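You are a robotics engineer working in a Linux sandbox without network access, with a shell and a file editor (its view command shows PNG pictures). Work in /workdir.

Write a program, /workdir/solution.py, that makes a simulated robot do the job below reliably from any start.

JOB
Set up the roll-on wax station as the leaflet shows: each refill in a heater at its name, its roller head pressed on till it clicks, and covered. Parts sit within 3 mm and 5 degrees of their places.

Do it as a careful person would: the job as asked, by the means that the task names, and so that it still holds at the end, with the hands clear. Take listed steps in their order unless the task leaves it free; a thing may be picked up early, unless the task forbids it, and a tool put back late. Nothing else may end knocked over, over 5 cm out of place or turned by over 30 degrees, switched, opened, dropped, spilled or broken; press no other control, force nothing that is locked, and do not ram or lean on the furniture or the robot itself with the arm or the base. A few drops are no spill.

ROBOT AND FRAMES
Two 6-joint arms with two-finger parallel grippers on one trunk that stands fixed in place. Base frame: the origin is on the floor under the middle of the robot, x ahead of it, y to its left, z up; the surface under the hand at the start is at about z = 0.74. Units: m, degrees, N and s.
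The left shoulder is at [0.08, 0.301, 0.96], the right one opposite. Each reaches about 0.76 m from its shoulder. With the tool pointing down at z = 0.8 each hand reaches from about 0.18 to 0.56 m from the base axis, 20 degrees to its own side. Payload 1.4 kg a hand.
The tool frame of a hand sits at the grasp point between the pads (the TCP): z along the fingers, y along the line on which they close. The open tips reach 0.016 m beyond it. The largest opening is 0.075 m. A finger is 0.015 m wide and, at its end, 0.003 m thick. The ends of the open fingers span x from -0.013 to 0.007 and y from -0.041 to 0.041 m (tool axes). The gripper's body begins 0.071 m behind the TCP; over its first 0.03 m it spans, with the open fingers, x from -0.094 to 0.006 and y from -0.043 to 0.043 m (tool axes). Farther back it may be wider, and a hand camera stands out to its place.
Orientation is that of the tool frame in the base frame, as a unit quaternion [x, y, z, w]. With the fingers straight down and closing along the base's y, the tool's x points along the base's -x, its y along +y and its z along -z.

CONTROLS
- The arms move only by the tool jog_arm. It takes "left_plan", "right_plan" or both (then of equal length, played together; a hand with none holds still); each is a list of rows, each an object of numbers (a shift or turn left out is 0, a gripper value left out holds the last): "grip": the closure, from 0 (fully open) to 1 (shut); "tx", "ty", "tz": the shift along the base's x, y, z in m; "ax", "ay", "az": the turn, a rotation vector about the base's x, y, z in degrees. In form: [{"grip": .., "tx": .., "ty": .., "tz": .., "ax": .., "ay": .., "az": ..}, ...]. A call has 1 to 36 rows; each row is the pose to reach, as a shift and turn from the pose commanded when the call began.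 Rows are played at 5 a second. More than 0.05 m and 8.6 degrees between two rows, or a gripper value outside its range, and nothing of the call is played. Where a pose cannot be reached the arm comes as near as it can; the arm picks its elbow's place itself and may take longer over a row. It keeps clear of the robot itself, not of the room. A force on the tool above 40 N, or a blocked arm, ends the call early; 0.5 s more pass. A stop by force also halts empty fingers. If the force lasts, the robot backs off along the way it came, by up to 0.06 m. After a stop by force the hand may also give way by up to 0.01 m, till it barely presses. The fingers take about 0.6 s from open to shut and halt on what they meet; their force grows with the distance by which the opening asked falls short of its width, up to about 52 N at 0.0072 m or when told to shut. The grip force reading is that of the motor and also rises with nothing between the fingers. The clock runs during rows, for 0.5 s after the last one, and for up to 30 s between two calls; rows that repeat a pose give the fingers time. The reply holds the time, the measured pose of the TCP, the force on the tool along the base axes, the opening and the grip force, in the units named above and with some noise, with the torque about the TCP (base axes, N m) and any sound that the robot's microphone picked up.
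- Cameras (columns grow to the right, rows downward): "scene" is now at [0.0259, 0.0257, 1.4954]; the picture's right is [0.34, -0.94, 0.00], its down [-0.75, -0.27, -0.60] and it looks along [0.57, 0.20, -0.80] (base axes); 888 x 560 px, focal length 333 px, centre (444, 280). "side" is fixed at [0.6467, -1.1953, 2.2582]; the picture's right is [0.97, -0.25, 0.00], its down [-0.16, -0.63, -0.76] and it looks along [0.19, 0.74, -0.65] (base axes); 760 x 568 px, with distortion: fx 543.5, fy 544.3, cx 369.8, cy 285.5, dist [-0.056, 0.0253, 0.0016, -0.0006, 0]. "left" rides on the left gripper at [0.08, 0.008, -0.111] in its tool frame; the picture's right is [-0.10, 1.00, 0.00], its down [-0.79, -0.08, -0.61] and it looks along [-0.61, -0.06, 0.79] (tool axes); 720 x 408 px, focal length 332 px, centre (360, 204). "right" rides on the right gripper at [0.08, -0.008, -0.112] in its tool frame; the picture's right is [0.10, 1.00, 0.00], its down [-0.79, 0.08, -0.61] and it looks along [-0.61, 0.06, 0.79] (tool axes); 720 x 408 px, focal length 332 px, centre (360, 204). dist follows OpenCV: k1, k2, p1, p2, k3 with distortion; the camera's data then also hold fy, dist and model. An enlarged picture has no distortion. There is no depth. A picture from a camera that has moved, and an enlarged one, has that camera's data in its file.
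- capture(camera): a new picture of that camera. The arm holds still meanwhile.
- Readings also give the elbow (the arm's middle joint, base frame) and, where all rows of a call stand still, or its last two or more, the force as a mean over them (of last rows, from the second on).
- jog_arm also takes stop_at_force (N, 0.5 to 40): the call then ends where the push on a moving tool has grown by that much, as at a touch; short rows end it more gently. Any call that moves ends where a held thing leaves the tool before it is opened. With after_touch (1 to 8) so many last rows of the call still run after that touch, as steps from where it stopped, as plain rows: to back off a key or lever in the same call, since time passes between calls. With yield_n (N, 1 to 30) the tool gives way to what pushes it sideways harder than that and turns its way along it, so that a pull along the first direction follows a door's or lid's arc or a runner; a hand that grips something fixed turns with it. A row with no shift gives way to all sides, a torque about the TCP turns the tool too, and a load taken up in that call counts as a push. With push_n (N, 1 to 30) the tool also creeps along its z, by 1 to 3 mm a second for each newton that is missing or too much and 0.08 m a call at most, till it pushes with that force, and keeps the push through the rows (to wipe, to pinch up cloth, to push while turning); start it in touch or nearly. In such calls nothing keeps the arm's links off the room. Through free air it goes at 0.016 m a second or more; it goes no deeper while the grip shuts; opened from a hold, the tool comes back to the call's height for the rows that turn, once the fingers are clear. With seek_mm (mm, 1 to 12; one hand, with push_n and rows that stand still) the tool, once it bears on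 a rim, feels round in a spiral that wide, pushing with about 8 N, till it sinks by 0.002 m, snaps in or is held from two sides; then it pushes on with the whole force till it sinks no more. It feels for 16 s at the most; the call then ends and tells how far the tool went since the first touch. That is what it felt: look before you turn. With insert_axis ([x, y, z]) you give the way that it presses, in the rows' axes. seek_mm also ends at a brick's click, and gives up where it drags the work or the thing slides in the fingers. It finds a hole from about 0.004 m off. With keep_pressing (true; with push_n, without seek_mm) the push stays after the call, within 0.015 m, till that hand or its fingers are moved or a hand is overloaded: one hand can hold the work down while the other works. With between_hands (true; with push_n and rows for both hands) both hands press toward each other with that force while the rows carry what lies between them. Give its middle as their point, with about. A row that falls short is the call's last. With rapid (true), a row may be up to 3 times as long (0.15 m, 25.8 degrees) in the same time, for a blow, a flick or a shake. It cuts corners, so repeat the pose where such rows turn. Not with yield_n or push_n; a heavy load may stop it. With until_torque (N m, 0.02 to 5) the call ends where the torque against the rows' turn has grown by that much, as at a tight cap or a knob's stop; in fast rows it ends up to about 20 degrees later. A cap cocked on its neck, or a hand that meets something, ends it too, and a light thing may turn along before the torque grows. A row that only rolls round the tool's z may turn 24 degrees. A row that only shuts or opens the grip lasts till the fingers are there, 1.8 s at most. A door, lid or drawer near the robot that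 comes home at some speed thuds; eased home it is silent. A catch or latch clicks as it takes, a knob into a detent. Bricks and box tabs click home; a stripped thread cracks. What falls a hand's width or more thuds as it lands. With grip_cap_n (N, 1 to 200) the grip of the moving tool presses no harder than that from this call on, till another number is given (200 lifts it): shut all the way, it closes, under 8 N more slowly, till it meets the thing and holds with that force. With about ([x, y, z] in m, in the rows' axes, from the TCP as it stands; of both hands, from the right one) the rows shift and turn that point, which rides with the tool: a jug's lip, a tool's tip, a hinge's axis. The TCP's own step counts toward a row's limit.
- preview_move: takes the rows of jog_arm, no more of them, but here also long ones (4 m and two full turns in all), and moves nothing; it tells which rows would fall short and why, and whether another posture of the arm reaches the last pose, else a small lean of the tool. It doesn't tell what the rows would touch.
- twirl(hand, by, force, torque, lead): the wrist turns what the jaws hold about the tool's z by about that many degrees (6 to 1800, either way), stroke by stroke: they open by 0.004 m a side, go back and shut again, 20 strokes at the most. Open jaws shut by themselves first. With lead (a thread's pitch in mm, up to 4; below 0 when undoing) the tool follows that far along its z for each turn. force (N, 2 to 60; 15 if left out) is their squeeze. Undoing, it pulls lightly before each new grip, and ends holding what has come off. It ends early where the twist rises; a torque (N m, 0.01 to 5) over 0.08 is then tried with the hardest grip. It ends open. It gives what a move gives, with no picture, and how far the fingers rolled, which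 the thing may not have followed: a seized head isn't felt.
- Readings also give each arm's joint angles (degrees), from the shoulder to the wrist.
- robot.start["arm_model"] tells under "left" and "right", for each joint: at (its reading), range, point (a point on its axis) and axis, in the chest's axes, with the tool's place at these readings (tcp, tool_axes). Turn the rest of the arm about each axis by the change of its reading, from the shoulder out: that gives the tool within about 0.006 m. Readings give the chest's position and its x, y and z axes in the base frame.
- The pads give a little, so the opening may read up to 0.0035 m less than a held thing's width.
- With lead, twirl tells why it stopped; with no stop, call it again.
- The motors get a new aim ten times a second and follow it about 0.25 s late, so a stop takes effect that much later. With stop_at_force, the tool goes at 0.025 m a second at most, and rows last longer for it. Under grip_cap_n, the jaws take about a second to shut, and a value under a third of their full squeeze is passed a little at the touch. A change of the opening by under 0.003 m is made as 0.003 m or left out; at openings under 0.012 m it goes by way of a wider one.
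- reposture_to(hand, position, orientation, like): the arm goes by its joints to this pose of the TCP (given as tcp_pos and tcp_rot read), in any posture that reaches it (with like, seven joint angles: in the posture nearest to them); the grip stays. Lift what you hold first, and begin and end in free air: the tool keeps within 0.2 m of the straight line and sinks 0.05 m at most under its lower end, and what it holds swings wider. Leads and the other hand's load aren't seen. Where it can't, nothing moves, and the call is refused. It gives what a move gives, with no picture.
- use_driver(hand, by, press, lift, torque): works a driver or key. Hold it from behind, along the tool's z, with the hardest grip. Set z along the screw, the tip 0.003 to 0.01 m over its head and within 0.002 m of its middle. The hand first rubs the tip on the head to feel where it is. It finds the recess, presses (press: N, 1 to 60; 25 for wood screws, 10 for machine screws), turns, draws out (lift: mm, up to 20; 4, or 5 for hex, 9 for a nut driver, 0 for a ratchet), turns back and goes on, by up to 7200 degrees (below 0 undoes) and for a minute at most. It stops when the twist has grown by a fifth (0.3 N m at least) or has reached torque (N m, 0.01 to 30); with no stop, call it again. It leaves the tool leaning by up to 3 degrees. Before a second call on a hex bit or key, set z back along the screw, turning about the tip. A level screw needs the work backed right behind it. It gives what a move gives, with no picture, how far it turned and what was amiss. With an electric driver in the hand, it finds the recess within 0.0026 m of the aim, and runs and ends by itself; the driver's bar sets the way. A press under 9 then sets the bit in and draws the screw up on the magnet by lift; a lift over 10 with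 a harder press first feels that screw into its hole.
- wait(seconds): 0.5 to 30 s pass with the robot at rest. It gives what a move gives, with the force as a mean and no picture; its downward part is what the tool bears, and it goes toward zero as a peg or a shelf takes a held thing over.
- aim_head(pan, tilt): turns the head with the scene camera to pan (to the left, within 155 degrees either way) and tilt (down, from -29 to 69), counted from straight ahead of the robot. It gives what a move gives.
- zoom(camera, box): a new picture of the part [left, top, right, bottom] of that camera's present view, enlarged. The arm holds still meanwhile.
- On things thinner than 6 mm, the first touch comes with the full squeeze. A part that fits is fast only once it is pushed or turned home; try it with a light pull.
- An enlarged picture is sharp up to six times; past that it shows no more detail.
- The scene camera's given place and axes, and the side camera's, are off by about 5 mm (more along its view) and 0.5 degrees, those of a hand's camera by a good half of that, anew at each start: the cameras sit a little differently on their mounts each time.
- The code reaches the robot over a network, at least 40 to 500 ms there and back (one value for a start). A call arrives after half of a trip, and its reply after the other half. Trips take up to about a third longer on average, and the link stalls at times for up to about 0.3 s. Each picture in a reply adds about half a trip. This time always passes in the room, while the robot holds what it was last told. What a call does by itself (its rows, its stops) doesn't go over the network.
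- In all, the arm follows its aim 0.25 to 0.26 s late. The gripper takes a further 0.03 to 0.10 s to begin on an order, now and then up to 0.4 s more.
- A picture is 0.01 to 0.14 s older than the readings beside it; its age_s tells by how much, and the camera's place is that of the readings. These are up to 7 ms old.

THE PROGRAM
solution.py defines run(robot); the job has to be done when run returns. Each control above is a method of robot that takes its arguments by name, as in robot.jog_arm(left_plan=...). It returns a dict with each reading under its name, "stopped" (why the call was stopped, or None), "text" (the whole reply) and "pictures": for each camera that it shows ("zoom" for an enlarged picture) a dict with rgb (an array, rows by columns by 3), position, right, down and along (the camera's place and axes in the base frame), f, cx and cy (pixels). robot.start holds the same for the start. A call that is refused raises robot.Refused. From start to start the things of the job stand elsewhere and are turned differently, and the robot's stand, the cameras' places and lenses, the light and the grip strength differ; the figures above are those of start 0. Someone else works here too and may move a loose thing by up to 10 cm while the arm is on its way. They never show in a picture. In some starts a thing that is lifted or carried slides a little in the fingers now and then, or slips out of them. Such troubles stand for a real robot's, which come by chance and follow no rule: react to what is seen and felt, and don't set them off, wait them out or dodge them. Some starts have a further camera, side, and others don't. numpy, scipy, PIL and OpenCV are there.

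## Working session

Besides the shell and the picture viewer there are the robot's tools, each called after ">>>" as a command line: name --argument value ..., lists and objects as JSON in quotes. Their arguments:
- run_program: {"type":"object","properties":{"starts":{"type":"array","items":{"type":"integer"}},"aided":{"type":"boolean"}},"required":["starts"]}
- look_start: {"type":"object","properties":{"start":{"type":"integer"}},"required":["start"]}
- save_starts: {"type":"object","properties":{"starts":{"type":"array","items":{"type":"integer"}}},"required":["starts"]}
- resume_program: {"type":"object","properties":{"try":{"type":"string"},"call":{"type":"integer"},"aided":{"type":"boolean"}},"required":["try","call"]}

Start 0 reads:
clock: 0.0
left_tcp_pos: [0.24, 0.3066, 0.9698]
left_tcp_rot: [0.007, 1.0, -0.002, -0.011]
left_ft_force: [0.1, -0.1, 0.5]
left_torque: [0.03, 0.02, 0.03]
left_gripper_width: 0.0751
left_grip_force: 0.0
left_joint angles: [-1.7, -9.3, 0.0, 115.7, 74.9, 89.7, -2.6]
left_elbow: [0.037, 0.2988, 1.2211]
right_tcp_pos: [0.3107, -0.366, 0.9666]
right_tcp_rot: [0.003, 1.0, -0.009, -0.007]
right_ft_force: [-0.5, -0.1, -0.6]
right_torque: [-0.02, 0.01, -0.01]
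right_gripper_width: 0.0751
right_grip_force: 0.1
right_joint angles: [-11.9, 7.2, 0.0, 100.2, 73.3, 91.3, -11.6]
right_elbow: [0.112, -0.3111, 1.2219]
chest position: [-0.0, 0.0002, 0.9602]
chest axes: [[1.0, -0.0002, 0.0], [0.0002, 1.0, 0.0], [0.0, 0.0, 1.0]]
head pan, tilt: [19.6, 53.0]
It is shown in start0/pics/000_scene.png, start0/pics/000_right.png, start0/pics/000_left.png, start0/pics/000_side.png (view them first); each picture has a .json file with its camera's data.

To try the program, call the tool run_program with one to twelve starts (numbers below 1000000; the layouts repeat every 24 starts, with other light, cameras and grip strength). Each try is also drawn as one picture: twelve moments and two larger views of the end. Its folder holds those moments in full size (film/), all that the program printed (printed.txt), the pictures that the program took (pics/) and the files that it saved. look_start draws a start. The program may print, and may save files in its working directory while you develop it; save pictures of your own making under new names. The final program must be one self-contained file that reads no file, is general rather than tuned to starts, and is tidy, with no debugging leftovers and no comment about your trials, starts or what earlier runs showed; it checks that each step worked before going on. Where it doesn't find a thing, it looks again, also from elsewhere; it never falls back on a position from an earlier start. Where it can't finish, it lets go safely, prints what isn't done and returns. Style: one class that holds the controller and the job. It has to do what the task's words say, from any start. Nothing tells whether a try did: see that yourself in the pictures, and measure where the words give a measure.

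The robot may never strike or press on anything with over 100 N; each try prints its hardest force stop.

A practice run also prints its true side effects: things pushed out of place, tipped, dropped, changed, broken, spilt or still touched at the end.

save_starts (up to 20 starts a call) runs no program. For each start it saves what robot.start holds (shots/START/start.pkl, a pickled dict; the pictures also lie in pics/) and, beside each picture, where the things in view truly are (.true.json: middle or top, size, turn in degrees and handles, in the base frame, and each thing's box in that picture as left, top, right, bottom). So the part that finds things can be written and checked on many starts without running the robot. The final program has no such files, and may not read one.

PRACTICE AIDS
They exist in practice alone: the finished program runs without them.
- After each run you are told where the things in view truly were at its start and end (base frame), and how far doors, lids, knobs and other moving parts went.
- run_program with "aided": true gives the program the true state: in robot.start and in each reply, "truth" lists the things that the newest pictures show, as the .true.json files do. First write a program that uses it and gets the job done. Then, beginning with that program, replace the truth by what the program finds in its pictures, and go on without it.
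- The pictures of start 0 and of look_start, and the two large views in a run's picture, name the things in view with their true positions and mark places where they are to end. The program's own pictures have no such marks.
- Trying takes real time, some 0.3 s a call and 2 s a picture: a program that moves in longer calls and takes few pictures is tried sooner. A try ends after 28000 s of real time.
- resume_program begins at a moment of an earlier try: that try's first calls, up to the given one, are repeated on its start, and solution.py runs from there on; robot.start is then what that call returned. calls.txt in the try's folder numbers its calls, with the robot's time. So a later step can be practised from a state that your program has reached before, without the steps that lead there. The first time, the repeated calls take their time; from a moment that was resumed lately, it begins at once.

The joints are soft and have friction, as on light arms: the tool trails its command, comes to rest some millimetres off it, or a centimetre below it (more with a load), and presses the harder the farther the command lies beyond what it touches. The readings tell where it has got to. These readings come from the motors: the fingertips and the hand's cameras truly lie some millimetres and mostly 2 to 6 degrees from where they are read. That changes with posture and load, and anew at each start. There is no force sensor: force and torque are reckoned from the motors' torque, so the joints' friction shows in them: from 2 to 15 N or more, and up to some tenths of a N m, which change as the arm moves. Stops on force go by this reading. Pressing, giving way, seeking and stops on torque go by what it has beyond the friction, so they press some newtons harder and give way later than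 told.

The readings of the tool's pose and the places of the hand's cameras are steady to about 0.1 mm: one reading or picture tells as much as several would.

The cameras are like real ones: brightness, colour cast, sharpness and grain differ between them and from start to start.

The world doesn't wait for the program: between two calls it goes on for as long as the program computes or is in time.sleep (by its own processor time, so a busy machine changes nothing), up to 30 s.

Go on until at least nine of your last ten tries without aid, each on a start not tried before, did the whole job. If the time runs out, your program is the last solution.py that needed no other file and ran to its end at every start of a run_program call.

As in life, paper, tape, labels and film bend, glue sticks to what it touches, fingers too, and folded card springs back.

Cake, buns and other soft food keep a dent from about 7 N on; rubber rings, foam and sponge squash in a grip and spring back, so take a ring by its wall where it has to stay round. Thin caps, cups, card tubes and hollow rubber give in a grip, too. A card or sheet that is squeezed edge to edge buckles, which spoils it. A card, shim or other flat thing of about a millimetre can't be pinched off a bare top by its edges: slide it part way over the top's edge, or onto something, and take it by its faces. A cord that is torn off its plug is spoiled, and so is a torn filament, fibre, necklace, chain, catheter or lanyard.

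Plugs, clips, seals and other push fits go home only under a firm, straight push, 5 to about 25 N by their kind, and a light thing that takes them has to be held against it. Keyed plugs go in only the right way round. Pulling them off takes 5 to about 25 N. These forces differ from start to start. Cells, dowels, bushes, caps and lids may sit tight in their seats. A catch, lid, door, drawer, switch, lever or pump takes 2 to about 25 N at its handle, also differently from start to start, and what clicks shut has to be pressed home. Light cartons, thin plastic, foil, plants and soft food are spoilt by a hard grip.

```bash
cd /workdir; ls -laR . | head -50; cat start0/pics/*.json; nproc; free -g; python3 -V; pip list 2>/dev/null
```

```text
.:
total 16
drwxr-xr-x  4 agent agent 4096 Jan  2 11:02 .
drwxr-xr-x 22 root  root  4096 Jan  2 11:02 ..
drwxr-xr-x  2 agent agent 4096 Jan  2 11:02 pics
drwxr-xr-x  3 agent agent 4096 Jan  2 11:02 start0

./pics:
total 8
drwxr-xr-x 2 agent agent 4096 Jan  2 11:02 .
drwxr-xr-x 4 agent agent 4096 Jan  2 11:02 ..

./start0:
total 12
drwxr-xr-x 3 agent agent 4096 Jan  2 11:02 .
drwxr-xr-x 4 agent agent 4096 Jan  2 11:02 ..
drwxr-xr-x 2 agent agent 4096 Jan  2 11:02 pics

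./start0/pics:
total 2244
drwxr-xr-x 2 agent agent   4096 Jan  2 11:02 .
drwxr-xr-x 3 agent agent   4096 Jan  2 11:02 ..
-rw-r--r-- 1 agent agent    198 Jan  1  1970 000_left.json
-rw-r--r-- 1 agent agent 396009 Jan  1  1970 000_left.png
-rw-r--r-- 1 agent agent    198 Jan  1  1970 000_right.json
-rw-r--r-- 1 agent agent 458201 Jan  1  1970 000_right.png
-rw-r--r-- 1 agent agent    197 Jan  1  1970 000_scene.json
-rw-r--r-- 1 agent agent 680827 Jan  1  1970 000_scene.png
-rw-r--r-- 1 agent agent    275 Jan  1  1970 000_side.json
-rw-r--r-- 1 agent agent 731710 Jan  1  1970 000_side.png
{"position": [0.1621, 0.3157, 1.0833], "right": [0.1112, 0.9938, -0.008], "down": [0.7996, -0.0847, 0.5945], "along": [0.5902, -0.0724, -0.804], "f": 332.3, "cx": 360.0, "cy": 204.0, "age_s": 0.048}{"position": [0.2322, -0.3699, 1.0807], "right": [-0.0921, 0.9956, -0.0181], "down": [0.797, 0.0846, 0.5981], "along": [0.597, 0.0407, -0.8012], "f": 332.3, "cx": 360.0, "cy": 204.0, "age_s": 0.028}{"position": [0.0259, 0.0257, 1.4954], "right": [0.3358, -0.9419, 0.0], "down": [-0.7519, -0.268, -0.6023], "along": [0.5674, 0.2023, -0.7982], "f": 333.2, "cx": 444.0, "cy": 280.0, "age_s": 0.031}{"position": [0.6467, -1.1953, 2.2582], "right": [0.9682, -0.25, 0.0], "down": [-0.1621, -0.6278, -0.7613], "along": [0.1904, 0.7371, -0.6484], "f": 543.5, "cx": 369.8, "cy": 285.5, "fy": 544.3, "dist": [-0.056, 0.0253, 0.0016, -0.0006, 0], "model": "radial", "age_s": 0.044}2
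               total        used        free      shared  buff/cache   available
Mem:               3           0           3           0           0           3
Swap:              0           0           0
Python 3.13.15
```

View /workdir/start0/pics/000_scene.png

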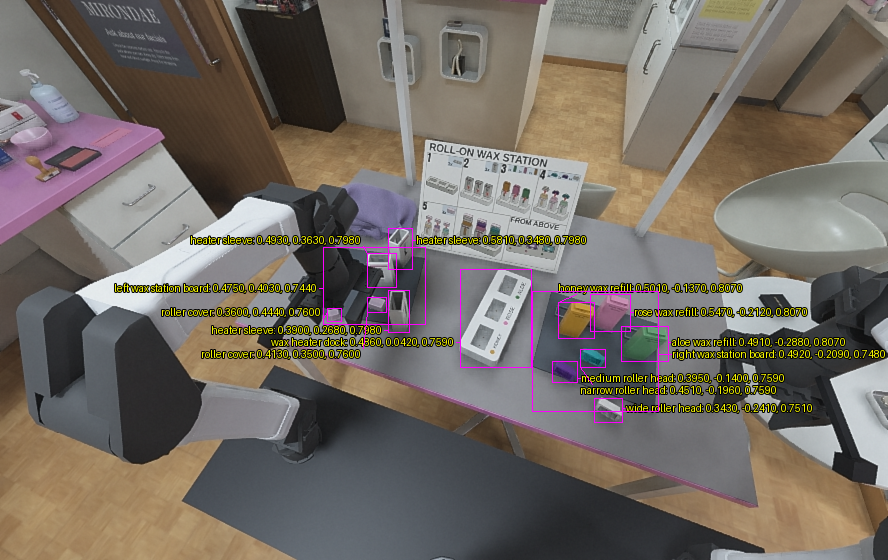

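View /workdir/start0/pics/000_right.png

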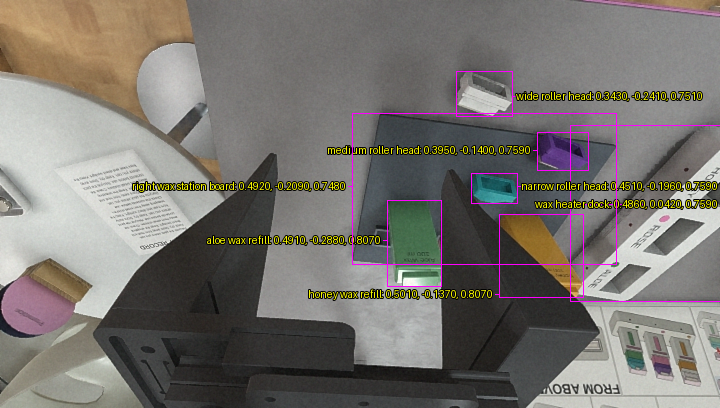

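View /workdir/start0/pics/000_left.png

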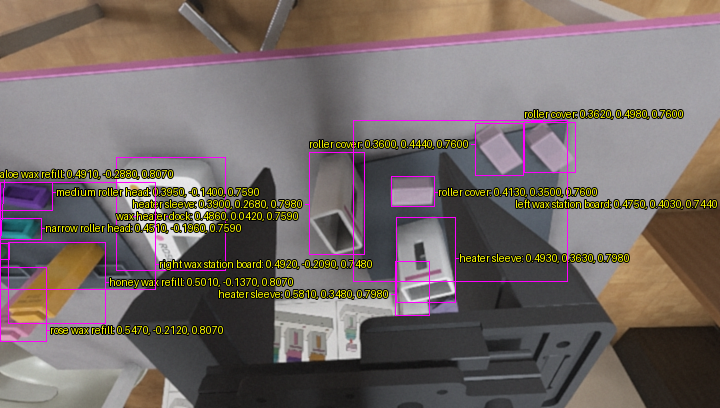

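View /workdir/start0/pics/000_side.png

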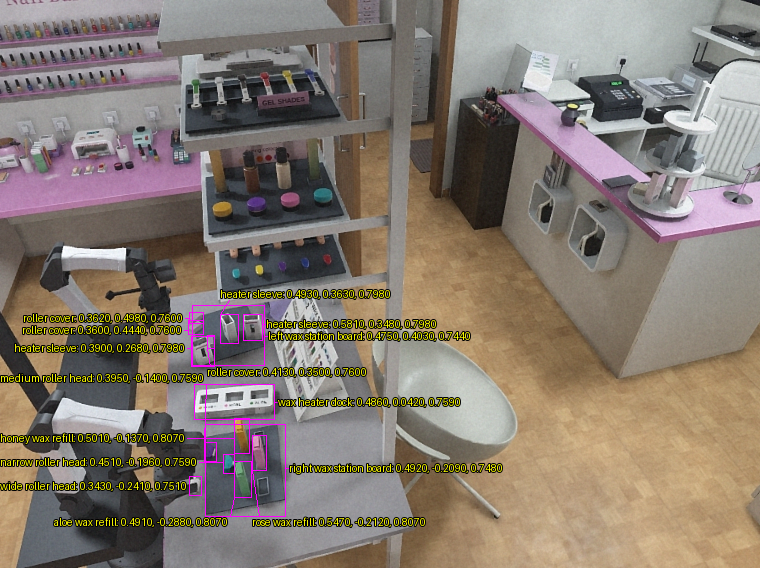

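>>> save_starts --starts '[0,1,2,3,4,5,6,7,8,9,10,11]'

```text
shots/0: start.pkl, pics/000_scene.true.json, pics/000_right.true.json, pics/000_left.true.json, pics/000_side.true.json
shots/1: start.pkl, pics/000_scene.true.json, pics/000_right.true.json, pics/000_left.true.json, pics/000_side.true.json
shots/2: start.pkl, pics/000_scene.true.json, pics/000_right.true.json, pics/000_left.true.json, pics/000_side.true.json
shots/3: start.pkl, pics/000_scene.true.json, pics/000_right.true.json, pics/000_left.true.json, pics/000_side.true.json
shots/4: start.pkl, pics/000_scene.true.json, pics/000_right.true.json, pics/000_left.true.json, pics/000_side.true.json
shots/5: start.pkl, pics/000_scene.true.json, pics/000_right.true.json, pics/000_left.true.json, pics/000_side.true.json
shots/6: start.pkl, pics/000_scene.true.json, pics/000_right.true.json, pics/000_left.true.json, pics/000_side.true.json
shots/7: start.pkl, pics/000_scene.true.json, pics/000_right.true.json, pics/000_left.true.json, pics/000_side.true.json
shots/8: start.pkl, pics/000_scene.true.json, pics/000_right.true.json, pics/000_left.true.json, pics/000_side.true.json
shots/9: start.pkl, pics/000_scene.true.json, pics/000_right.true.json, pics/000_left.true.json, pics/000_side.true.json
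shots/10: start.pkl, pics/000_scene.true.json, pics/000_right.true.json, pics/000_left.true.json, pics/000_side.true.json
shots/11: start.pkl, pics/000_scene.true.json, pics/000_right.true.json, pics/000_left.true.json, pics/000_side.true.json
```

```bash
cd /workdir; cat > solution.py <<'EOF'
def run(robot):
    print({k:v for k,v in robot.start.items() if k not in ('pictures',)})
    r=robot.zoom(camera="scene", box=[410,130,600,280])
    print(r['text'])
    r=robot.zoom(camera="scene", box=[410,135,510,205])
    r=robot.zoom(camera="scene", box=[495,145,595,215])
    r=robot.zoom(camera="scene", box=[410,195,510,265])
    r=robot.zoom(camera="scene", box=[490,205,590,275])
    r=robot.zoom(camera="scene", box=[440,260,600,370])
    r=robot.zoom(camera="scene", box=[530,280,680,430])
    r=robot.zoom(camera="scene", box=[300,220,450,340])
    r=robot.zoom(camera="right", box=[440,50,620,220])
    r=robot.zoom(camera="left", box=[300,110,590,320])
    print({k:v for k,v in r.items() if k not in ('pictures',)})
    print({k:{a:(b if a!='rgb' else b.shape) for a,b in v.items()} for k,v in r['pictures'].items()})
EOF
```

```text
(no output)
```

>>> run_program --starts '[0]' --aided true

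```text
start 0: the program ran to its end; ended at 3 s after 10 calls; force stops 0; side effects: none; picture: runs/002_start0/film.png
truly, at the start (base frame, m): wax heater dock middle [0.486, 0.042, 0.759], turned -8.0 degrees; heater sleeve middle [0.493, 0.363, 0.798], turned -71.0 degrees; honey wax refill middle [0.501, -0.137, 0.807], turned -88.0 degrees; roller cover middle [0.362, 0.498, 0.76], turned -136.0 degrees; heater sleeve middle [0.39, 0.268, 0.798], turned -162.0 degrees; rose wax refill middle [0.547, -0.212, 0.807], turned -93.0 degrees; roller cover middle [0.36, 0.444, 0.76], turned 39.0 degrees; heater sleeve middle [0.581, 0.348, 0.798], turned 172.0 degrees; aloe wax refill middle [0.491, -0.288, 0.807], turned -84.0 degrees; roller cover middle [0.413, 0.35, 0.76], turned -91.0 degrees; wide roller head middle [0.343, -0.241, 0.751], turned 76.0 degrees; medium roller head middle [0.395, -0.14, 0.759], turned 75.0 degrees; narrow roller head middle [0.451, -0.196, 0.759], turned 83.0 degrees; right wax station board middle [0.492, -0.209, 0.748], turned -93.0 degrees; left wax station board middle [0.475, 0.403, 0.744], turned -80.0 degrees
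truly, at the end (base frame, m): wax heater dock middle [0.486, 0.042, 0.759], turned -8.0 degrees; heater sleeve middle [0.493, 0.363, 0.798], turned -71.0 degrees; honey wax refill middle [0.501, -0.137, 0.807], turned -88.0 degrees; roller cover middle [0.362, 0.498, 0.76], turned -136.0 degrees; heater sleeve middle [0.39, 0.268, 0.798], turned -162.0 degrees; rose wax refill middle [0.547, -0.212, 0.807], turned -93.0 degrees; roller cover middle [0.36, 0.444, 0.76], turned 39.0 degrees; heater sleeve middle [0.581, 0.348, 0.798], turned 172.0 degrees; aloe wax refill middle [0.491, -0.288, 0.807], turned -84.0 degrees; roller cover middle [0.413, 0.35, 0.76], turned -91.0 degrees; wide roller head middle [0.343, -0.241, 0.751], turned 76.0 degrees; medium roller head middle [0.395, -0.14, 0.759], turned 75.0 degrees; narrow roller head middle [0.451, -0.196, 0.759], turned 83.0 degrees; right wax station board middle [0.492, -0.209, 0.748], turned -93.0 degrees; left wax station board middle [0.475, 0.403, 0.744], turned -80.0 degrees
wn': '', 'truth': [{'name': 'wax heater dock', 'centre': [0.486, 0.042, 0.759], 'size': [0.26, 0.096, 0.038], 'yaw': -8.0, 'tilt': 0, 'foot_top_z': [0.74, 0.778]}, {'name': 'heater sleeve', 'centre': [0.493, 0.363, 0.798], 'size': [0.059, 0.035, 0.1], 'yaw': -71.0, 'tilt': 0, 'foot_top_z': [0.748, 0.848]}, {'name': 'honey wax refill', 'centre': [0.501, -0.137, 0.807], 'size': [0.049, 0.025, 0.119], 'yaw': -88.0, 'tilt': 0, 'foot_top_z': [0.748, 0.867]}, {'name': 'roller cover', 'centre': [0.362, 0.498, 0.76], 'size': [0.049, 0.025, 0.024], 'yaw': -136.0, 'tilt': 0, 'foot_top_z': [0.748, 0.772]}, {'name': 'heater sleeve', 'centre': [0.39, 0.268, 0.798], 'size': [0.059, 0.035, 0.1], 'yaw': -162.0, 'tilt': 0, 'foot_top_z': [0.748, 0.848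]}, {'name': 'rose wax refill', 'centre': [0.547, -0.212, 0.807], 'size': [0.049, 0.025, 0.119], 'yaw': -93.0, 'tilt': 0, 'foot_top_z': [0.748, 0.867]}, {'name': 'roller cover', 'centre': [0.36, 0.444, 0.76], 'size': [0.049, 0.025, 0.024], 'yaw': 39.0, 'tilt': 0, 'foot_top_z': [0.748, 0.772]}, {'name': 'heater sleeve', 'centre': [0.581, 0.348, 0.798], 'size': [0.059, 0.035, 0.1], 'yaw': 172.0, 'tilt': 0, 'foot_top_z': [0.748, 0.848]}, {'name': 'aloe wax refill', 'centre': [0.491, -0.288, 0.807], 'size': [0.049, 0.025, 0.119], 'yaw': -84.0, 'tilt': 0, 'foot_top_z': [0.748, 0.867]}, {'name': 'roller cover', 'centre': [0.413, 0.35, 0.76], 'size': [0.049, 0.025, 0.024], 'yaw': -91.0, 'tilt': 0, 'foot_top_z': [0.748, 0.772]}, {'name': 'wide roller head', 'centre': [0.343, -0.241, 0.751], 'size': [0.049, 0.025, 0.03], 'yaw': 76.0, 'tilt': 108, 'foot_top_z': [0.734, 0.768]}, {'name': 'medium roller head', 'centre': [0.395, -0.14, 0.759], 'size': [0.049, 0.025, 0.03], 'yaw': 75.0, 'tilt': 108, 'foot_top_z': [0.742, 0.776]}, {'name': 'narrow roller head', 'centre': [0.451, -0.196, 0.759], 'size': [0.049, 0.025, 0.03], 'yaw': 83.0, 'tilt': 108, 'foot_top_z': [0.742, 0.776]}, {'name': 'right wax station board', 'centre': [0.492, -0.209, 0.748], 'size': [0.27, 0.23, 0.016], 'yaw': -93.0, 'tilt': 0, 'foot_top_z': [0.74, 0.756]}, {'name': 'left wax station board', 'centre': [0.475, 0.403, 0.744], 'size': [0.27, 0.23, 0.008], 'yaw': -80.0, 'tilt': 0, 'foot_top_z': [0.74, 0.748]}]}
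{'zoom': {'position': array([0.1621, 0.3156, 1.0833]), 'right': array([ 0.1117,  0.9937, -0.0081]), 'down': array([ 0.7996, -0.085 ,  0.5945]), 'along': array([ 0.5901, -0.0728, -0.804 ]), 'f': 645.6, 'cx': 194.9, 'cy': 182.6, 'age_s': 0.028, 'rgb': (408, 720, 3)}}
```

```bash
cd /workdir; ls -R runs/002_start0; head -c 9000 runs/002_start0/printed.txt; cat runs/002_start0/calls.txt; cat shots/0/pics/000_scene.true.json
```

```text
runs/002_start0:
calls.txt
film
film.png
pics
printed.txt
solution.py

runs/002_start0/film:
00_0s.png
01_0s.png
02_0s.png
03_0s.png
04_0s.png
05_0s.png
06_3s.png
07_3s.png
08_3s.png
09_3s.png
10_3s.png
11_3s.png

runs/002_start0/pics:
000_left.json
000_left.png
000_right.json
000_right.png
000_scene.json
000_scene.png
000_side.json
000_side.png
001_zoom.json
001_zoom.png
002_zoom.json
002_zoom.png
003_zoom.json
003_zoom.png
004_zoom.json
004_zoom.png
005_zoom.json
005_zoom.png
006_zoom.json
006_zoom.png
007_zoom.json
007_zoom.png
008_zoom.json
008_zoom.png
009_zoom.json
009_zoom.png
010_zoom.json
010_zoom.png
{'stopped': None, 'text': 'clock: 0.0\nleft_tcp_pos: [0.24, 0.3066, 0.9698]\nleft_tcp_rot: [0.007, 1.0, -0.002, -0.011]\nleft_ft_force: [0.1, -0.1, 0.5]\nleft_torque: [0.03, 0.02, 0.03]\nleft_gripper_width: 0.0751\nleft_grip_force: 0.0\nleft_joint angles: [-1.7, -9.3, 0.0, 115.7, 74.9, 89.7, -2.6]\nleft_elbow: [0.037, 0.2988, 1.2211]\nright_tcp_pos: [0.3107, -0.366, 0.9666]\nright_tcp_rot: [0.003, 1.0, -0.009, -0.007]\nright_ft_force: [-0.5, -0.1, -0.6]\nright_torque: [-0.02, 0.01, -0.01]\nright_gripper_width: 0.0751\nright_grip_force: 0.1\nright_joint angles: [-11.9, 7.2, 0.0, 100.2, 73.3, 91.3, -11.6]\nright_elbow: [0.112, -0.3111, 1.2219]\nchest position: [-0.0, 0.0002, 0.9602]\nchest axes: [[1.0, -0.0002, 0.0], [0.0002, 1.0, 0.0],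 [0.0, 0.0, 1.0]]\nhead pan, tilt: [19.6, 53.0]', 'clock': 0.0, 'left_tcp_pos': [0.24, 0.3066, 0.9698], 'left_tcp_rot': [0.007, 1.0, -0.002, -0.011], 'left_ft_force': [0.1, -0.1, 0.5], 'left_torque': [0.03, 0.02, 0.03], 'left_gripper_width': 0.0751, 'left_grip_force': 0.0, 'left_joint angles': [-1.7, -9.3, 0.0, 115.7, 74.9, 89.7, -2.6], 'left_elbow': [0.037, 0.2988, 1.2211], 'right_tcp_pos': [0.3107, -0.366, 0.9666], 'right_tcp_rot': [0.003, 1.0, -0.009, -0.007], 'right_ft_force': [-0.5, -0.1, -0.6], 'right_torque': [-0.02, 0.01, -0.01], 'right_gripper_width': 0.0751, 'right_grip_force': 0.1, 'right_joint angles': [-11.9, 7.2, 0.0, 100.2, 73.3, 91.3, -11.6], 'right_elbow': [0.112, -0.3111, 1.2219], 'chest position': [-0.0, 0.0002, 0.9602], 'chest axes': [[1.0, -0.0002, 0.0], [0.0002, 1.0, 0.0], [0.0, 0.0, 1.0]], 'head pan, tilt': [19.6, 53.0], 'truth': [{'name': 'wax heater dock', 'centre': [0.486, 0.042, 0.759], 'size': [0.26, 0.096, 0.038], 'yaw': -8.0, 'tilt': 0, 'foot_top_z': [0.74, 0.778]}, {'name': 'heater sleeve', 'centre': [0.493, 0.363, 0.798], 'size': [0.059, 0.035, 0.1], 'yaw': -71.0, 'tilt': 0, 'foot_top_z': [0.748, 0.848]}, {'name': 'honey wax refill', 'centre': [0.501, -0.137, 0.807], 'size': [0.049, 0.025, 0.119], 'yaw': -88.0, 'tilt': 0, 'foot_top_z': [0.748, 0.867]}, {'name': 'roller cover', 'centre': [0.362, 0.498, 0.76], 'size': [0.049, 0.025, 0.024], 'yaw': -136.0, 'tilt': 0, 'foot_top_z': [0.748, 0.772]}, {'name': 'heater sleeve', 'centre': [0.39, 0.268, 0.798], 'size': [0.059, 0.035, 0.1], 'yaw': -162.0, 'tilt': 0, 'foot_top_z': [0.748, 0.848]}, {'name': 'rose wax refill', 'centre': [0.547, -0.212, 0.807], 'size': [0.049, 0.025, 0.119], 'yaw': -93.0, 'tilt': 0, 'foot_top_z': [0.748, 0.867]}, {'name': 'roller cover', 'centre': [0.36, 0.444, 0.76], 'size':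 [0.049, 0.025, 0.024], 'yaw': 39.0, 'tilt': 0, 'foot_top_z': [0.748, 0.772]}, {'name': 'heater sleeve', 'centre': [0.581, 0.348, 0.798], 'size': [0.059, 0.035, 0.1], 'yaw': 172.0, 'tilt': 0, 'foot_top_z': [0.748, 0.848]}, {'name': 'aloe wax refill', 'centre': [0.491, -0.288, 0.807], 'size': [0.049, 0.025, 0.119], 'yaw': -84.0, 'tilt': 0, 'foot_top_z': [0.748, 0.867]}, {'name': 'roller cover', 'centre': [0.413, 0.35, 0.76], 'size': [0.049, 0.025, 0.024], 'yaw': -91.0, 'tilt': 0, 'foot_top_z': [0.748, 0.772]}, {'name': 'wide roller head', 'centre': [0.343, -0.241, 0.751], 'size': [0.049, 0.025, 0.03], 'yaw': 76.0, 'tilt': 108, 'foot_top_z': [0.734, 0.768]}, {'name': 'medium roller head', 'centre': [0.395, -0.14, 0.759], 'size': [0.049, 0.025, 0.03], 'yaw': 75.0, 'tilt': 108, 'foot_top_z': [0.742, 0.776]}, {'name': 'narrow roller head', 'centre': [0.451, -0.196, 0.759], 'size': [0.049, 0.025, 0.03], 'yaw': 83.0, 'tilt': 108, 'foot_top_z': [0.742, 0.776]}, {'name': 'right wax station board', 'centre': [0.492, -0.209, 0.748], 'size': [0.27, 0.23, 0.016], 'yaw': -93.0, 'tilt': 0, 'foot_top_z': [0.74, 0.756]}, {'name': 'left wax station board', 'centre': [0.475, 0.403, 0.744], 'size': [0.27, 0.23, 0.008], 'yaw': -80.0, 'tilt': 0, 'foot_top_z': [0.74, 0.748]}], 'arm_model': {'left': {'at': [-1.72, -9.3, 0.0, 115.69, 74.87, 89.71, -2.56], 'range': [[-148.0, 173.0], [-88.0, 118.0], [0.0, 0.0], [2.0, 175.0], [-88.0, 88.0], [2.0, 178.0], [-118.0, 118.0]], 'point': [[0.06, 0.3, -0.0409], [0.08, 0.3006, 0.0], [0.08, 0.3006, 0.0], [0.0374, 0.2993, 0.2605], [0.2892, 0.3069, 0.2489], [0.327, 0.308, 0.1741], [0.2868, 0.3067, 0.1397]], 'axis': [[0.0, 0.0, -1.0], [-0.0301, 0.9995, 0.0], [0.0, 0.0, 0.0], [-0.0301, 0.9995, 0.0], [-0.0301, 0.9995, 0.0], [0.9993, 0.0301, -0.0221], [0.0219, 0.0056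, 0.9997]], 'slides': [False, False, False, False, False, False, False], 'tcp': [0.2399, 0.3066, 0.0097], 'tool_axes': [[-0.9997, 0.0145, 0.0218], [0.0144, 0.9999, -0.006], [-0.0219, -0.0056, -0.9997]]}, 'right': {'at': [-11.94, 7.16, 0.0, 100.17, 73.26, 91.28, -11.58], 'range': [[-148.0, 173.0], [-88.0, 118.0], [0.0, 0.0], [2.0, 175.0], [-88.0, 88.0], [2.0, 178.0], [-118.0, 118.0]], 'point': [[0.06, -0.3, -0.0409], [0.0796, -0.3041, 0.0], [0.0796, -0.3041, 0.0], [0.1118, -0.3109, 0.2619], [0.3581, -0.363, 0.2462], [0.396, -0.371, 0.1718], [0.3568, -0.3635, 0.137]], 'axis': [[0.0, 0.0, 1.0], [0.2068, 0.9784, 0.0], [0.0, 0.0, 0.0], [0.2068, 0.9784, 0.0], [0.2068, 0.9784, 0.0], [-0.9783, 0.2068, 0.0103], [-0.0147, -0.0196, -0.9997]], 'slides': [False, False, False, False, False, False, False], 'tcp': [0.3109, -0.3658, 0.0066], 'tool_axes': [[-0.9999, 0.0063, 0.0146], [0.006, 0.9998, -0.0197], [-0.0147, -0.0196, -0.9997]]}}}
3.73 times; it has an f, cx and cy of its own
{'stopped': None, 'text': '1.94 times; it has an f, cx and cy of its own', '1.94 times; it has an f, cx and cy of its own': '', 'truth': [{'name': 'wax heater dock', 'centre': [0.486, 0.042, 0.759], 'size': [0.26, 0.096, 0.038], 'yaw': -8.0, 'tilt': 0, 'foot_top_z': [0.74, 0.778]}, {'name': 'heater sleeve', 'centre': [0.493, 0.363, 0.798], 'size': [0.059, 0.035, 0.1], 'yaw': -71.0, 'tilt': 0, 'foot_top_z': [0.748, 0.848]}, {'name': 'honey wax refill', 'centre': [0.501, -0.137, 0.807], 'size': [0.049, 0.025, 0.119], 'yaw': -88.0, 'tilt': 0, 'foot_top_z': [0.748, 0.867]}, {'name': 'roller cover', 'centre': [0.362, 0.498, 0.76], 'size': [0.049, 0.025, 0.024], 'yaw': -136.0, 'tilt': 0, 'foot_top_z': [0.748, 0.772]}, {'name': 'heater sleeve', 'centre': [0.39, 0.268, 0.798], 'size': [0.059, 0.035, 0.1], 'yaw': -162.0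, 'tilt': 0, 'foot_top_z': [0.748, 0.848]}, {'name': 'rose wax refill', 'centre': [0.547, -0.212, 0.807], 'size': [0.049, 0.025, 0.119], 'yaw': -93.0, 'tilt': 0, 'foot_top_z': [0.748, 0.867]}, {'name': 'roller cover', 'centre': [0.36, 0.444, 0.76], 'size': [0.049, 0.025, 0.024], 'yaw': 39.0, 'tilt': 0, 'foot_top_z': [0.748, 0.772]}, {'name': 'heater sleeve', 'centre': [0.581, 0.348, 0.798], 'size': [0.059, 0.035, 0.1], 'yaw': 172.0, 'tilt': 0, 'foot_top_z': [0.748, 0.848]}, {'name': 'aloe wax refill', 'centre': [0.491, -0.288, 0.807], 'size': [0.049, 0.025, 0.119], 'yaw': -84.0, 'tilt': 0, 'foot_top_z': [0.748, 0.867]}, {'name': 'roller cover', 'centre': [0.413, 0.35, 0.76], 'size': [0.049, 0.025, 0.024], 'yaw': -91.0, 'tilt': 0, 'foot_top_z': [0.748, 0.772]}, {'name': 'wide roller head', 'centre': [0.343, -0.241, 0.751], 'size': [0.049, 0.025, 0.03], 'yaw': 76.0, 'tilt': 108, 'foot_top_z': [0.734, 0.768]}, {'name': 'medium roller head', 'centre': [0.395, -0.14, 0.759], 'size': [0.049, 0.025, 0.03], 'yaw': 75.0, 'tilt': 108, 'foot_top_z': [0.742, 0.776]}, {'name': 'narrow roller head', 'centre': [0.451, -0.196, 0.759], 'size': [0.049, 0.025, 0.03], 'yaw': 83.0, 'tilt': 108, 'foot_top_z': [0.742, 0.776]}, {'name': 'right wax station board', 'centre': [0.492, -0.209, 0.748], 'size': [0.27, 0.23, 0.016], 'yaw': -93.0, 'tilt': 0, 'foot_top_z': [0.74, 0.756]}, {'name': 'left wax station board', 'centre': [0.475, 0.403, 0.744], 'size': [0.27, 0.23, 0.008], 'yaw': -80.0, 'tilt': 0, 'foot_top_z': [0.74, 0.748]}]}
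{'zoom': {'position': array([0.1621, 0.3156, 1.0833]), 'right': array([ 0.1117,  0.9937, -0.0081]), 'down': array([ 0.7996, -0.085 ,  0.5945]), 'along': array([ 0.5901, -0.0728, -0.804 ]), 'f': 645.6, 'cx': 194.9, 'cy': 182.6, 'age_s': 0.028, 'rgb': (408, 720, 3)}}
1 0.2 s zoom
2 0.6 s zoom
3 0.9 s zoom
4 1.2 s zoom
5 1.5 s zoom
6 1.9 s zoom
7 2.2 s zoom
8 2.5 s zoom
9 2.8 s zoom
10 3.1 s zoom
{"time_s": 0.0, "things": [{"name": "wax heater dock", "centre": [0.486, 0.042, 0.759], "size": [0.26, 0.096, 0.038], "yaw": -8.0, "tilt": 0, "foot_top_z": [0.74, 0.778], "box": [460, 269, 531, 367]}, {"name": "heater sleeve", "centre": [0.493, 0.363, 0.798], "size": [0.059, 0.035, 0.1], "yaw": -71.0, "tilt": 0, "foot_top_z": [0.748, 0.848], "box": [367, 253, 396, 287]}, {"name": "honey wax refill", "centre": [0.501, -0.137, 0.807], "size": [0.049, 0.025, 0.119], "yaw": -88.0, "tilt": 0, "foot_top_z": [0.748, 0.867], "box": [558, 302, 594, 338]}, {"name": "roller cover", "centre": [0.362, 0.498, 0.76], "size": [0.049, 0.025, 0.024], "yaw": -136.0, "tilt": 0, "foot_top_z": [0.748, 0.772]}, {"name": "heater sleeve", "centre": [0.39, 0.268, 0.798], "size": [0.059, 0.035, 0.1], "yaw": -162.0, "tilt": 0, "foot_top_z": [0.748, 0.848], "box": [388, 290, 409, 332]}, {"name": "rose wax refill", "centre": [0.547, -0.212, 0.807], "size": [0.049, 0.025, 0.119], "yaw": -93.0, "tilt": 0, "foot_top_z": [0.748, 0.867], "box": [590, 294, 630, 331]}, {"name": "roller cover", "centre": [0.36, 0.444, 0.76], "size": [0.049, 0.025, 0.024], "yaw": 39.0, "tilt": 0, "foot_top_z": [0.748, 0.772], "box": [327, 308, 341, 321]}, {"name": "heater sleeve", "centre": [0.581, 0.348, 0.798], "size": [0.059, 0.035, 0.1], "yaw": 172.0, "tilt": 0, "foot_top_z": [0.748, 0.848], "box": [388, 228, 412, 269]}, {"name": "aloe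 wax refill", "centre": [0.491, -0.288, 0.807], "size": [0.049, 0.025, 0.119], "yaw": -84.0, "tilt": 0, "foot_top_z": [0.748, 0.867], "box": [621, 326, 668, 361]}, {"name": "roller cover", "centre": [0.413, 0.35, 0.76], "size": [0.049, 0.025, 0.024], "yaw": -91.0, "tilt": 0, "foot_top_z": [0.748, 0.772], "box": [367, 297, 386, 312]}, {"name": "wide roller head", "centre": [0.343, -0.241, 0.751], "size": [0.049, 0.025, 0.03], "yaw": 76.0, "tilt": 108, "foot_top_z": [0.734, 0.768], "box": [594, 398, 622, 422]}, {"name": "medium roller head", "centre": [0.395, -0.14, 0.759], "size": [0.049, 0.025, 0.03], "yaw": 75.0, "tilt": 108, "foot_top_z": [0.742, 0.776], "box": [552, 361, 577, 382]}, {"name": "narrow roller head", "centre": [0.451, -0.196, 0.759], "size": [0.049, 0.025, 0.03], "yaw": 83.0, "tilt": 108, "foot_top_z": [0.742, 0.776], "box": [580, 349, 605, 367]}, {"name": "right wax station board", "centre": [0.492, -0.209, 0.748], "size": [0.27, 0.23, 0.016], "yaw": -93.0, "tilt": 0, "foot_top_z": [0.74, 0.756], "box": [532, 291, 658, 411]}, {"name": "left wax station board", "centre": [0.475, 0.403, 0.744], "size": [0.27, 0.23, 0.008], "yaw": -80.0, "tilt": 0, "foot_top_z": [0.74, 0.748], "box": [323, 247, 425, 324]}]}
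```

View /workdir/runs/002_start0/pics/001_zoom.png

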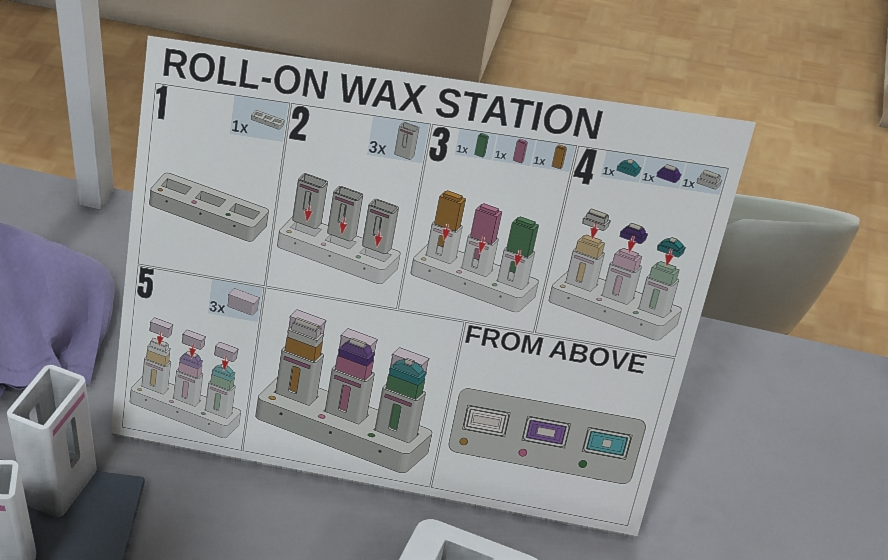

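View /workdir/runs/002_start0/pics/002_zoom.png

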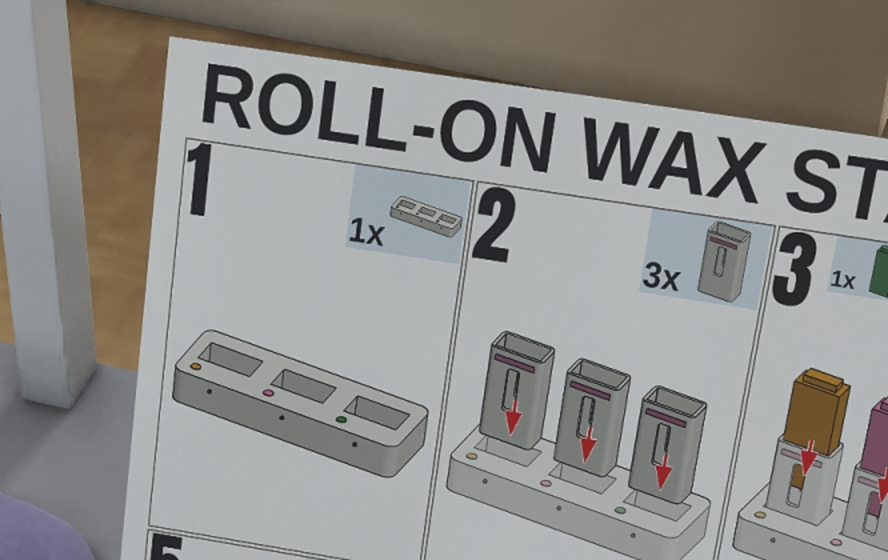

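View /workdir/runs/002_start0/pics/003_zoom.png

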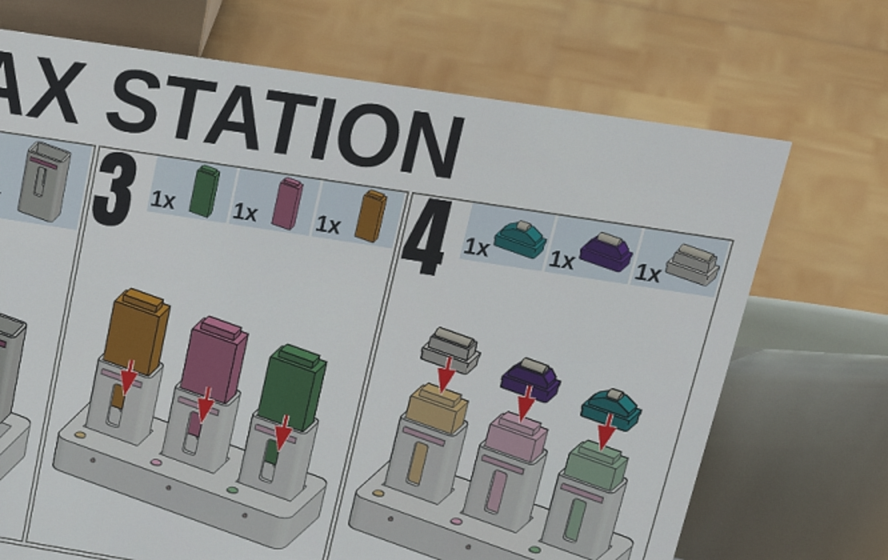

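View /workdir/runs/002_start0/pics/004_zoom.png

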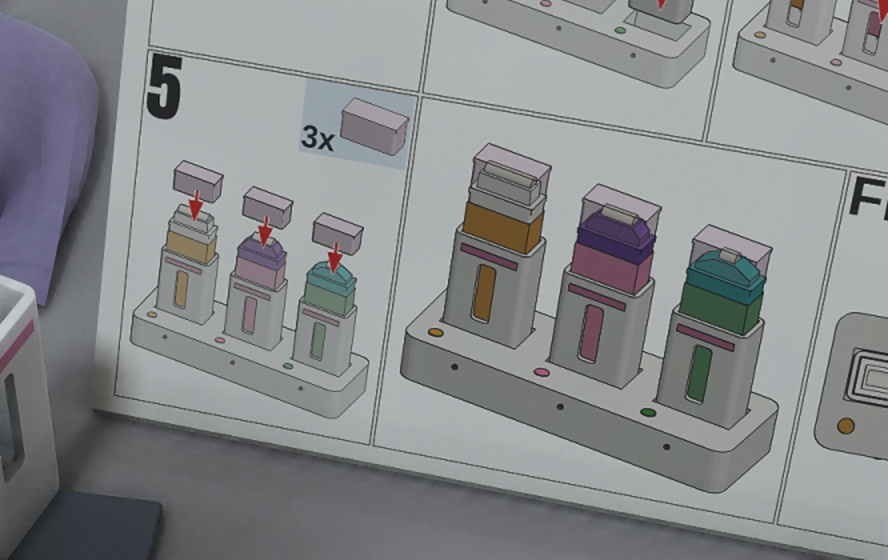

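View /workdir/runs/002_start0/pics/005_zoom.png

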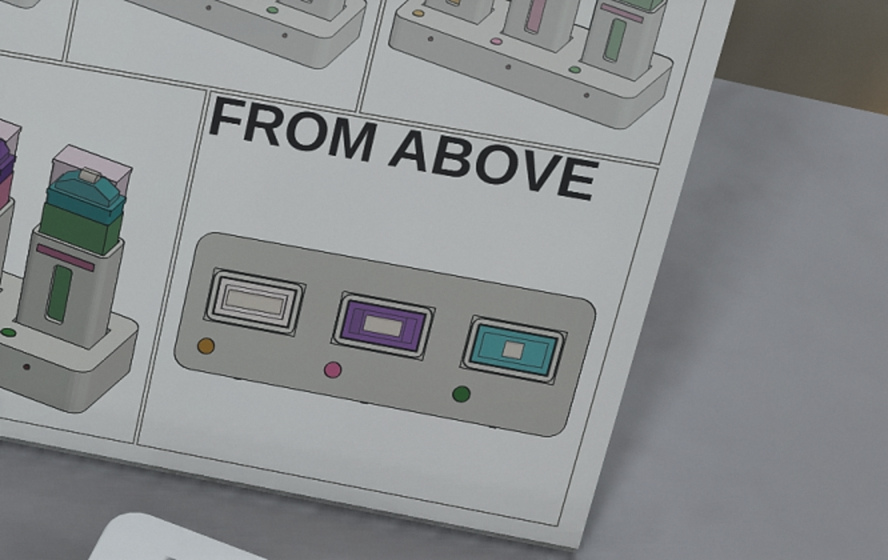

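View /workdir/runs/002_start0/pics/006_zoom.png

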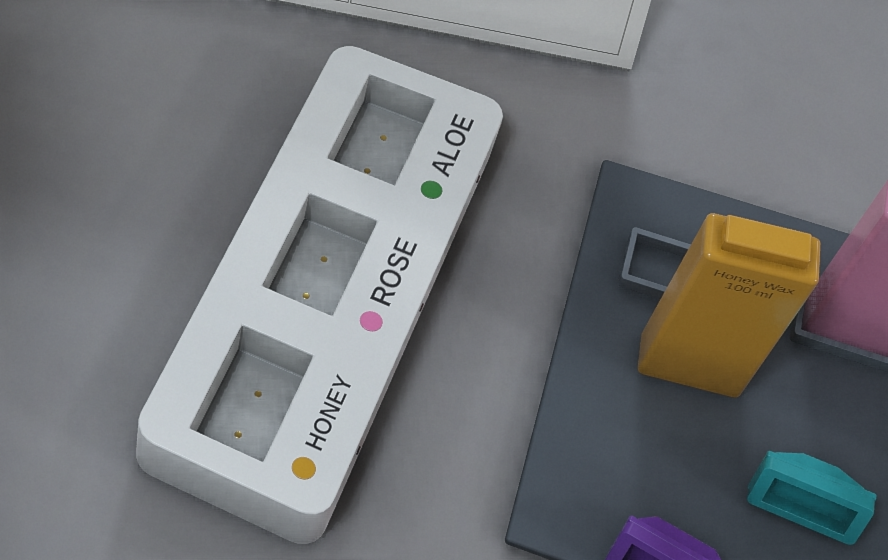

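View /workdir/runs/002_start0/pics/007_zoom.png

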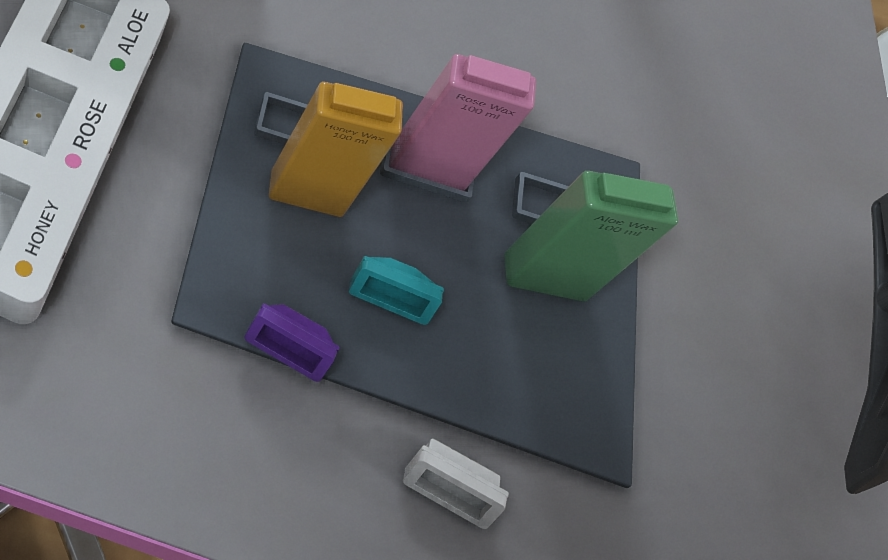

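View /workdir/runs/002_start0/pics/009_zoom.png

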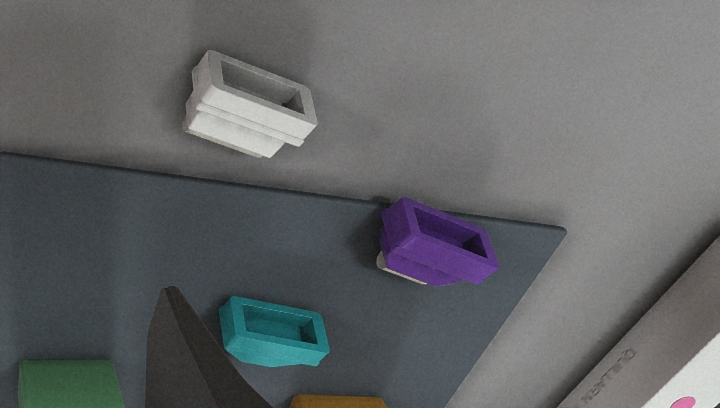

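View /workdir/runs/002_start0/pics/010_zoom.png

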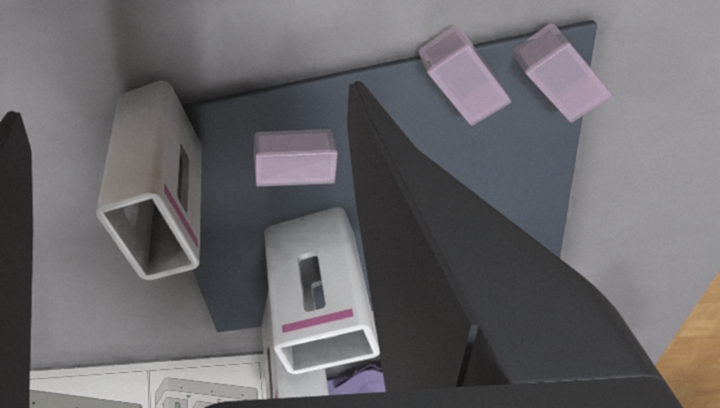

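View /workdir/runs/002_start0/film.png

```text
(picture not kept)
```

>>> save_starts --starts '[24,25,26,27,28,29,30,31,32,33,34,35]'

```text
shots/24: start.pkl, pics/000_scene.true.json, pics/000_right.true.json, pics/000_left.true.json, pics/000_side.true.json
shots/25: start.pkl, pics/000_scene.true.json, pics/000_right.true.json, pics/000_left.true.json, pics/000_side.true.json
shots/26: start.pkl, pics/000_scene.true.json, pics/000_right.true.json, pics/000_left.true.json, pics/000_side.true.json
shots/27: start.pkl, pics/000_scene.true.json, pics/000_right.true.json, pics/000_left.true.json, pics/000_side.true.json
shots/28: start.pkl, pics/000_scene.true.json, pics/000_right.true.json, pics/000_left.true.json, pics/000_side.true.json
shots/29: start.pkl, pics/000_scene.true.json, pics/000_right.true.json, pics/000_left.true.json, pics/000_side.true.json
shots/30: start.pkl, pics/000_scene.true.json, pics/000_right.true.json, pics/000_left.true.json, pics/000_side.true.json
shots/31: start.pkl, pics/000_scene.true.json, pics/000_right.true.json, pics/000_left.true.json, pics/000_side.true.json
shots/32: start.pkl, pics/000_scene.true.json, pics/000_right.true.json, pics/000_left.true.json, pics/000_side.true.json
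shots/33: start.pkl, pics/000_scene.true.json, pics/000_right.true.json, pics/000_left.true.json, pics/000_side.true.json
shots/34: start.pkl, pics/000_scene.true.json, pics/000_right.true.json, pics/000_left.true.json, pics/000_side.true.json
shots/35: start.pkl, pics/000_scene.true.json, pics/000_right.true.json, pics/000_left.true.json, pics/000_side.true.json
```

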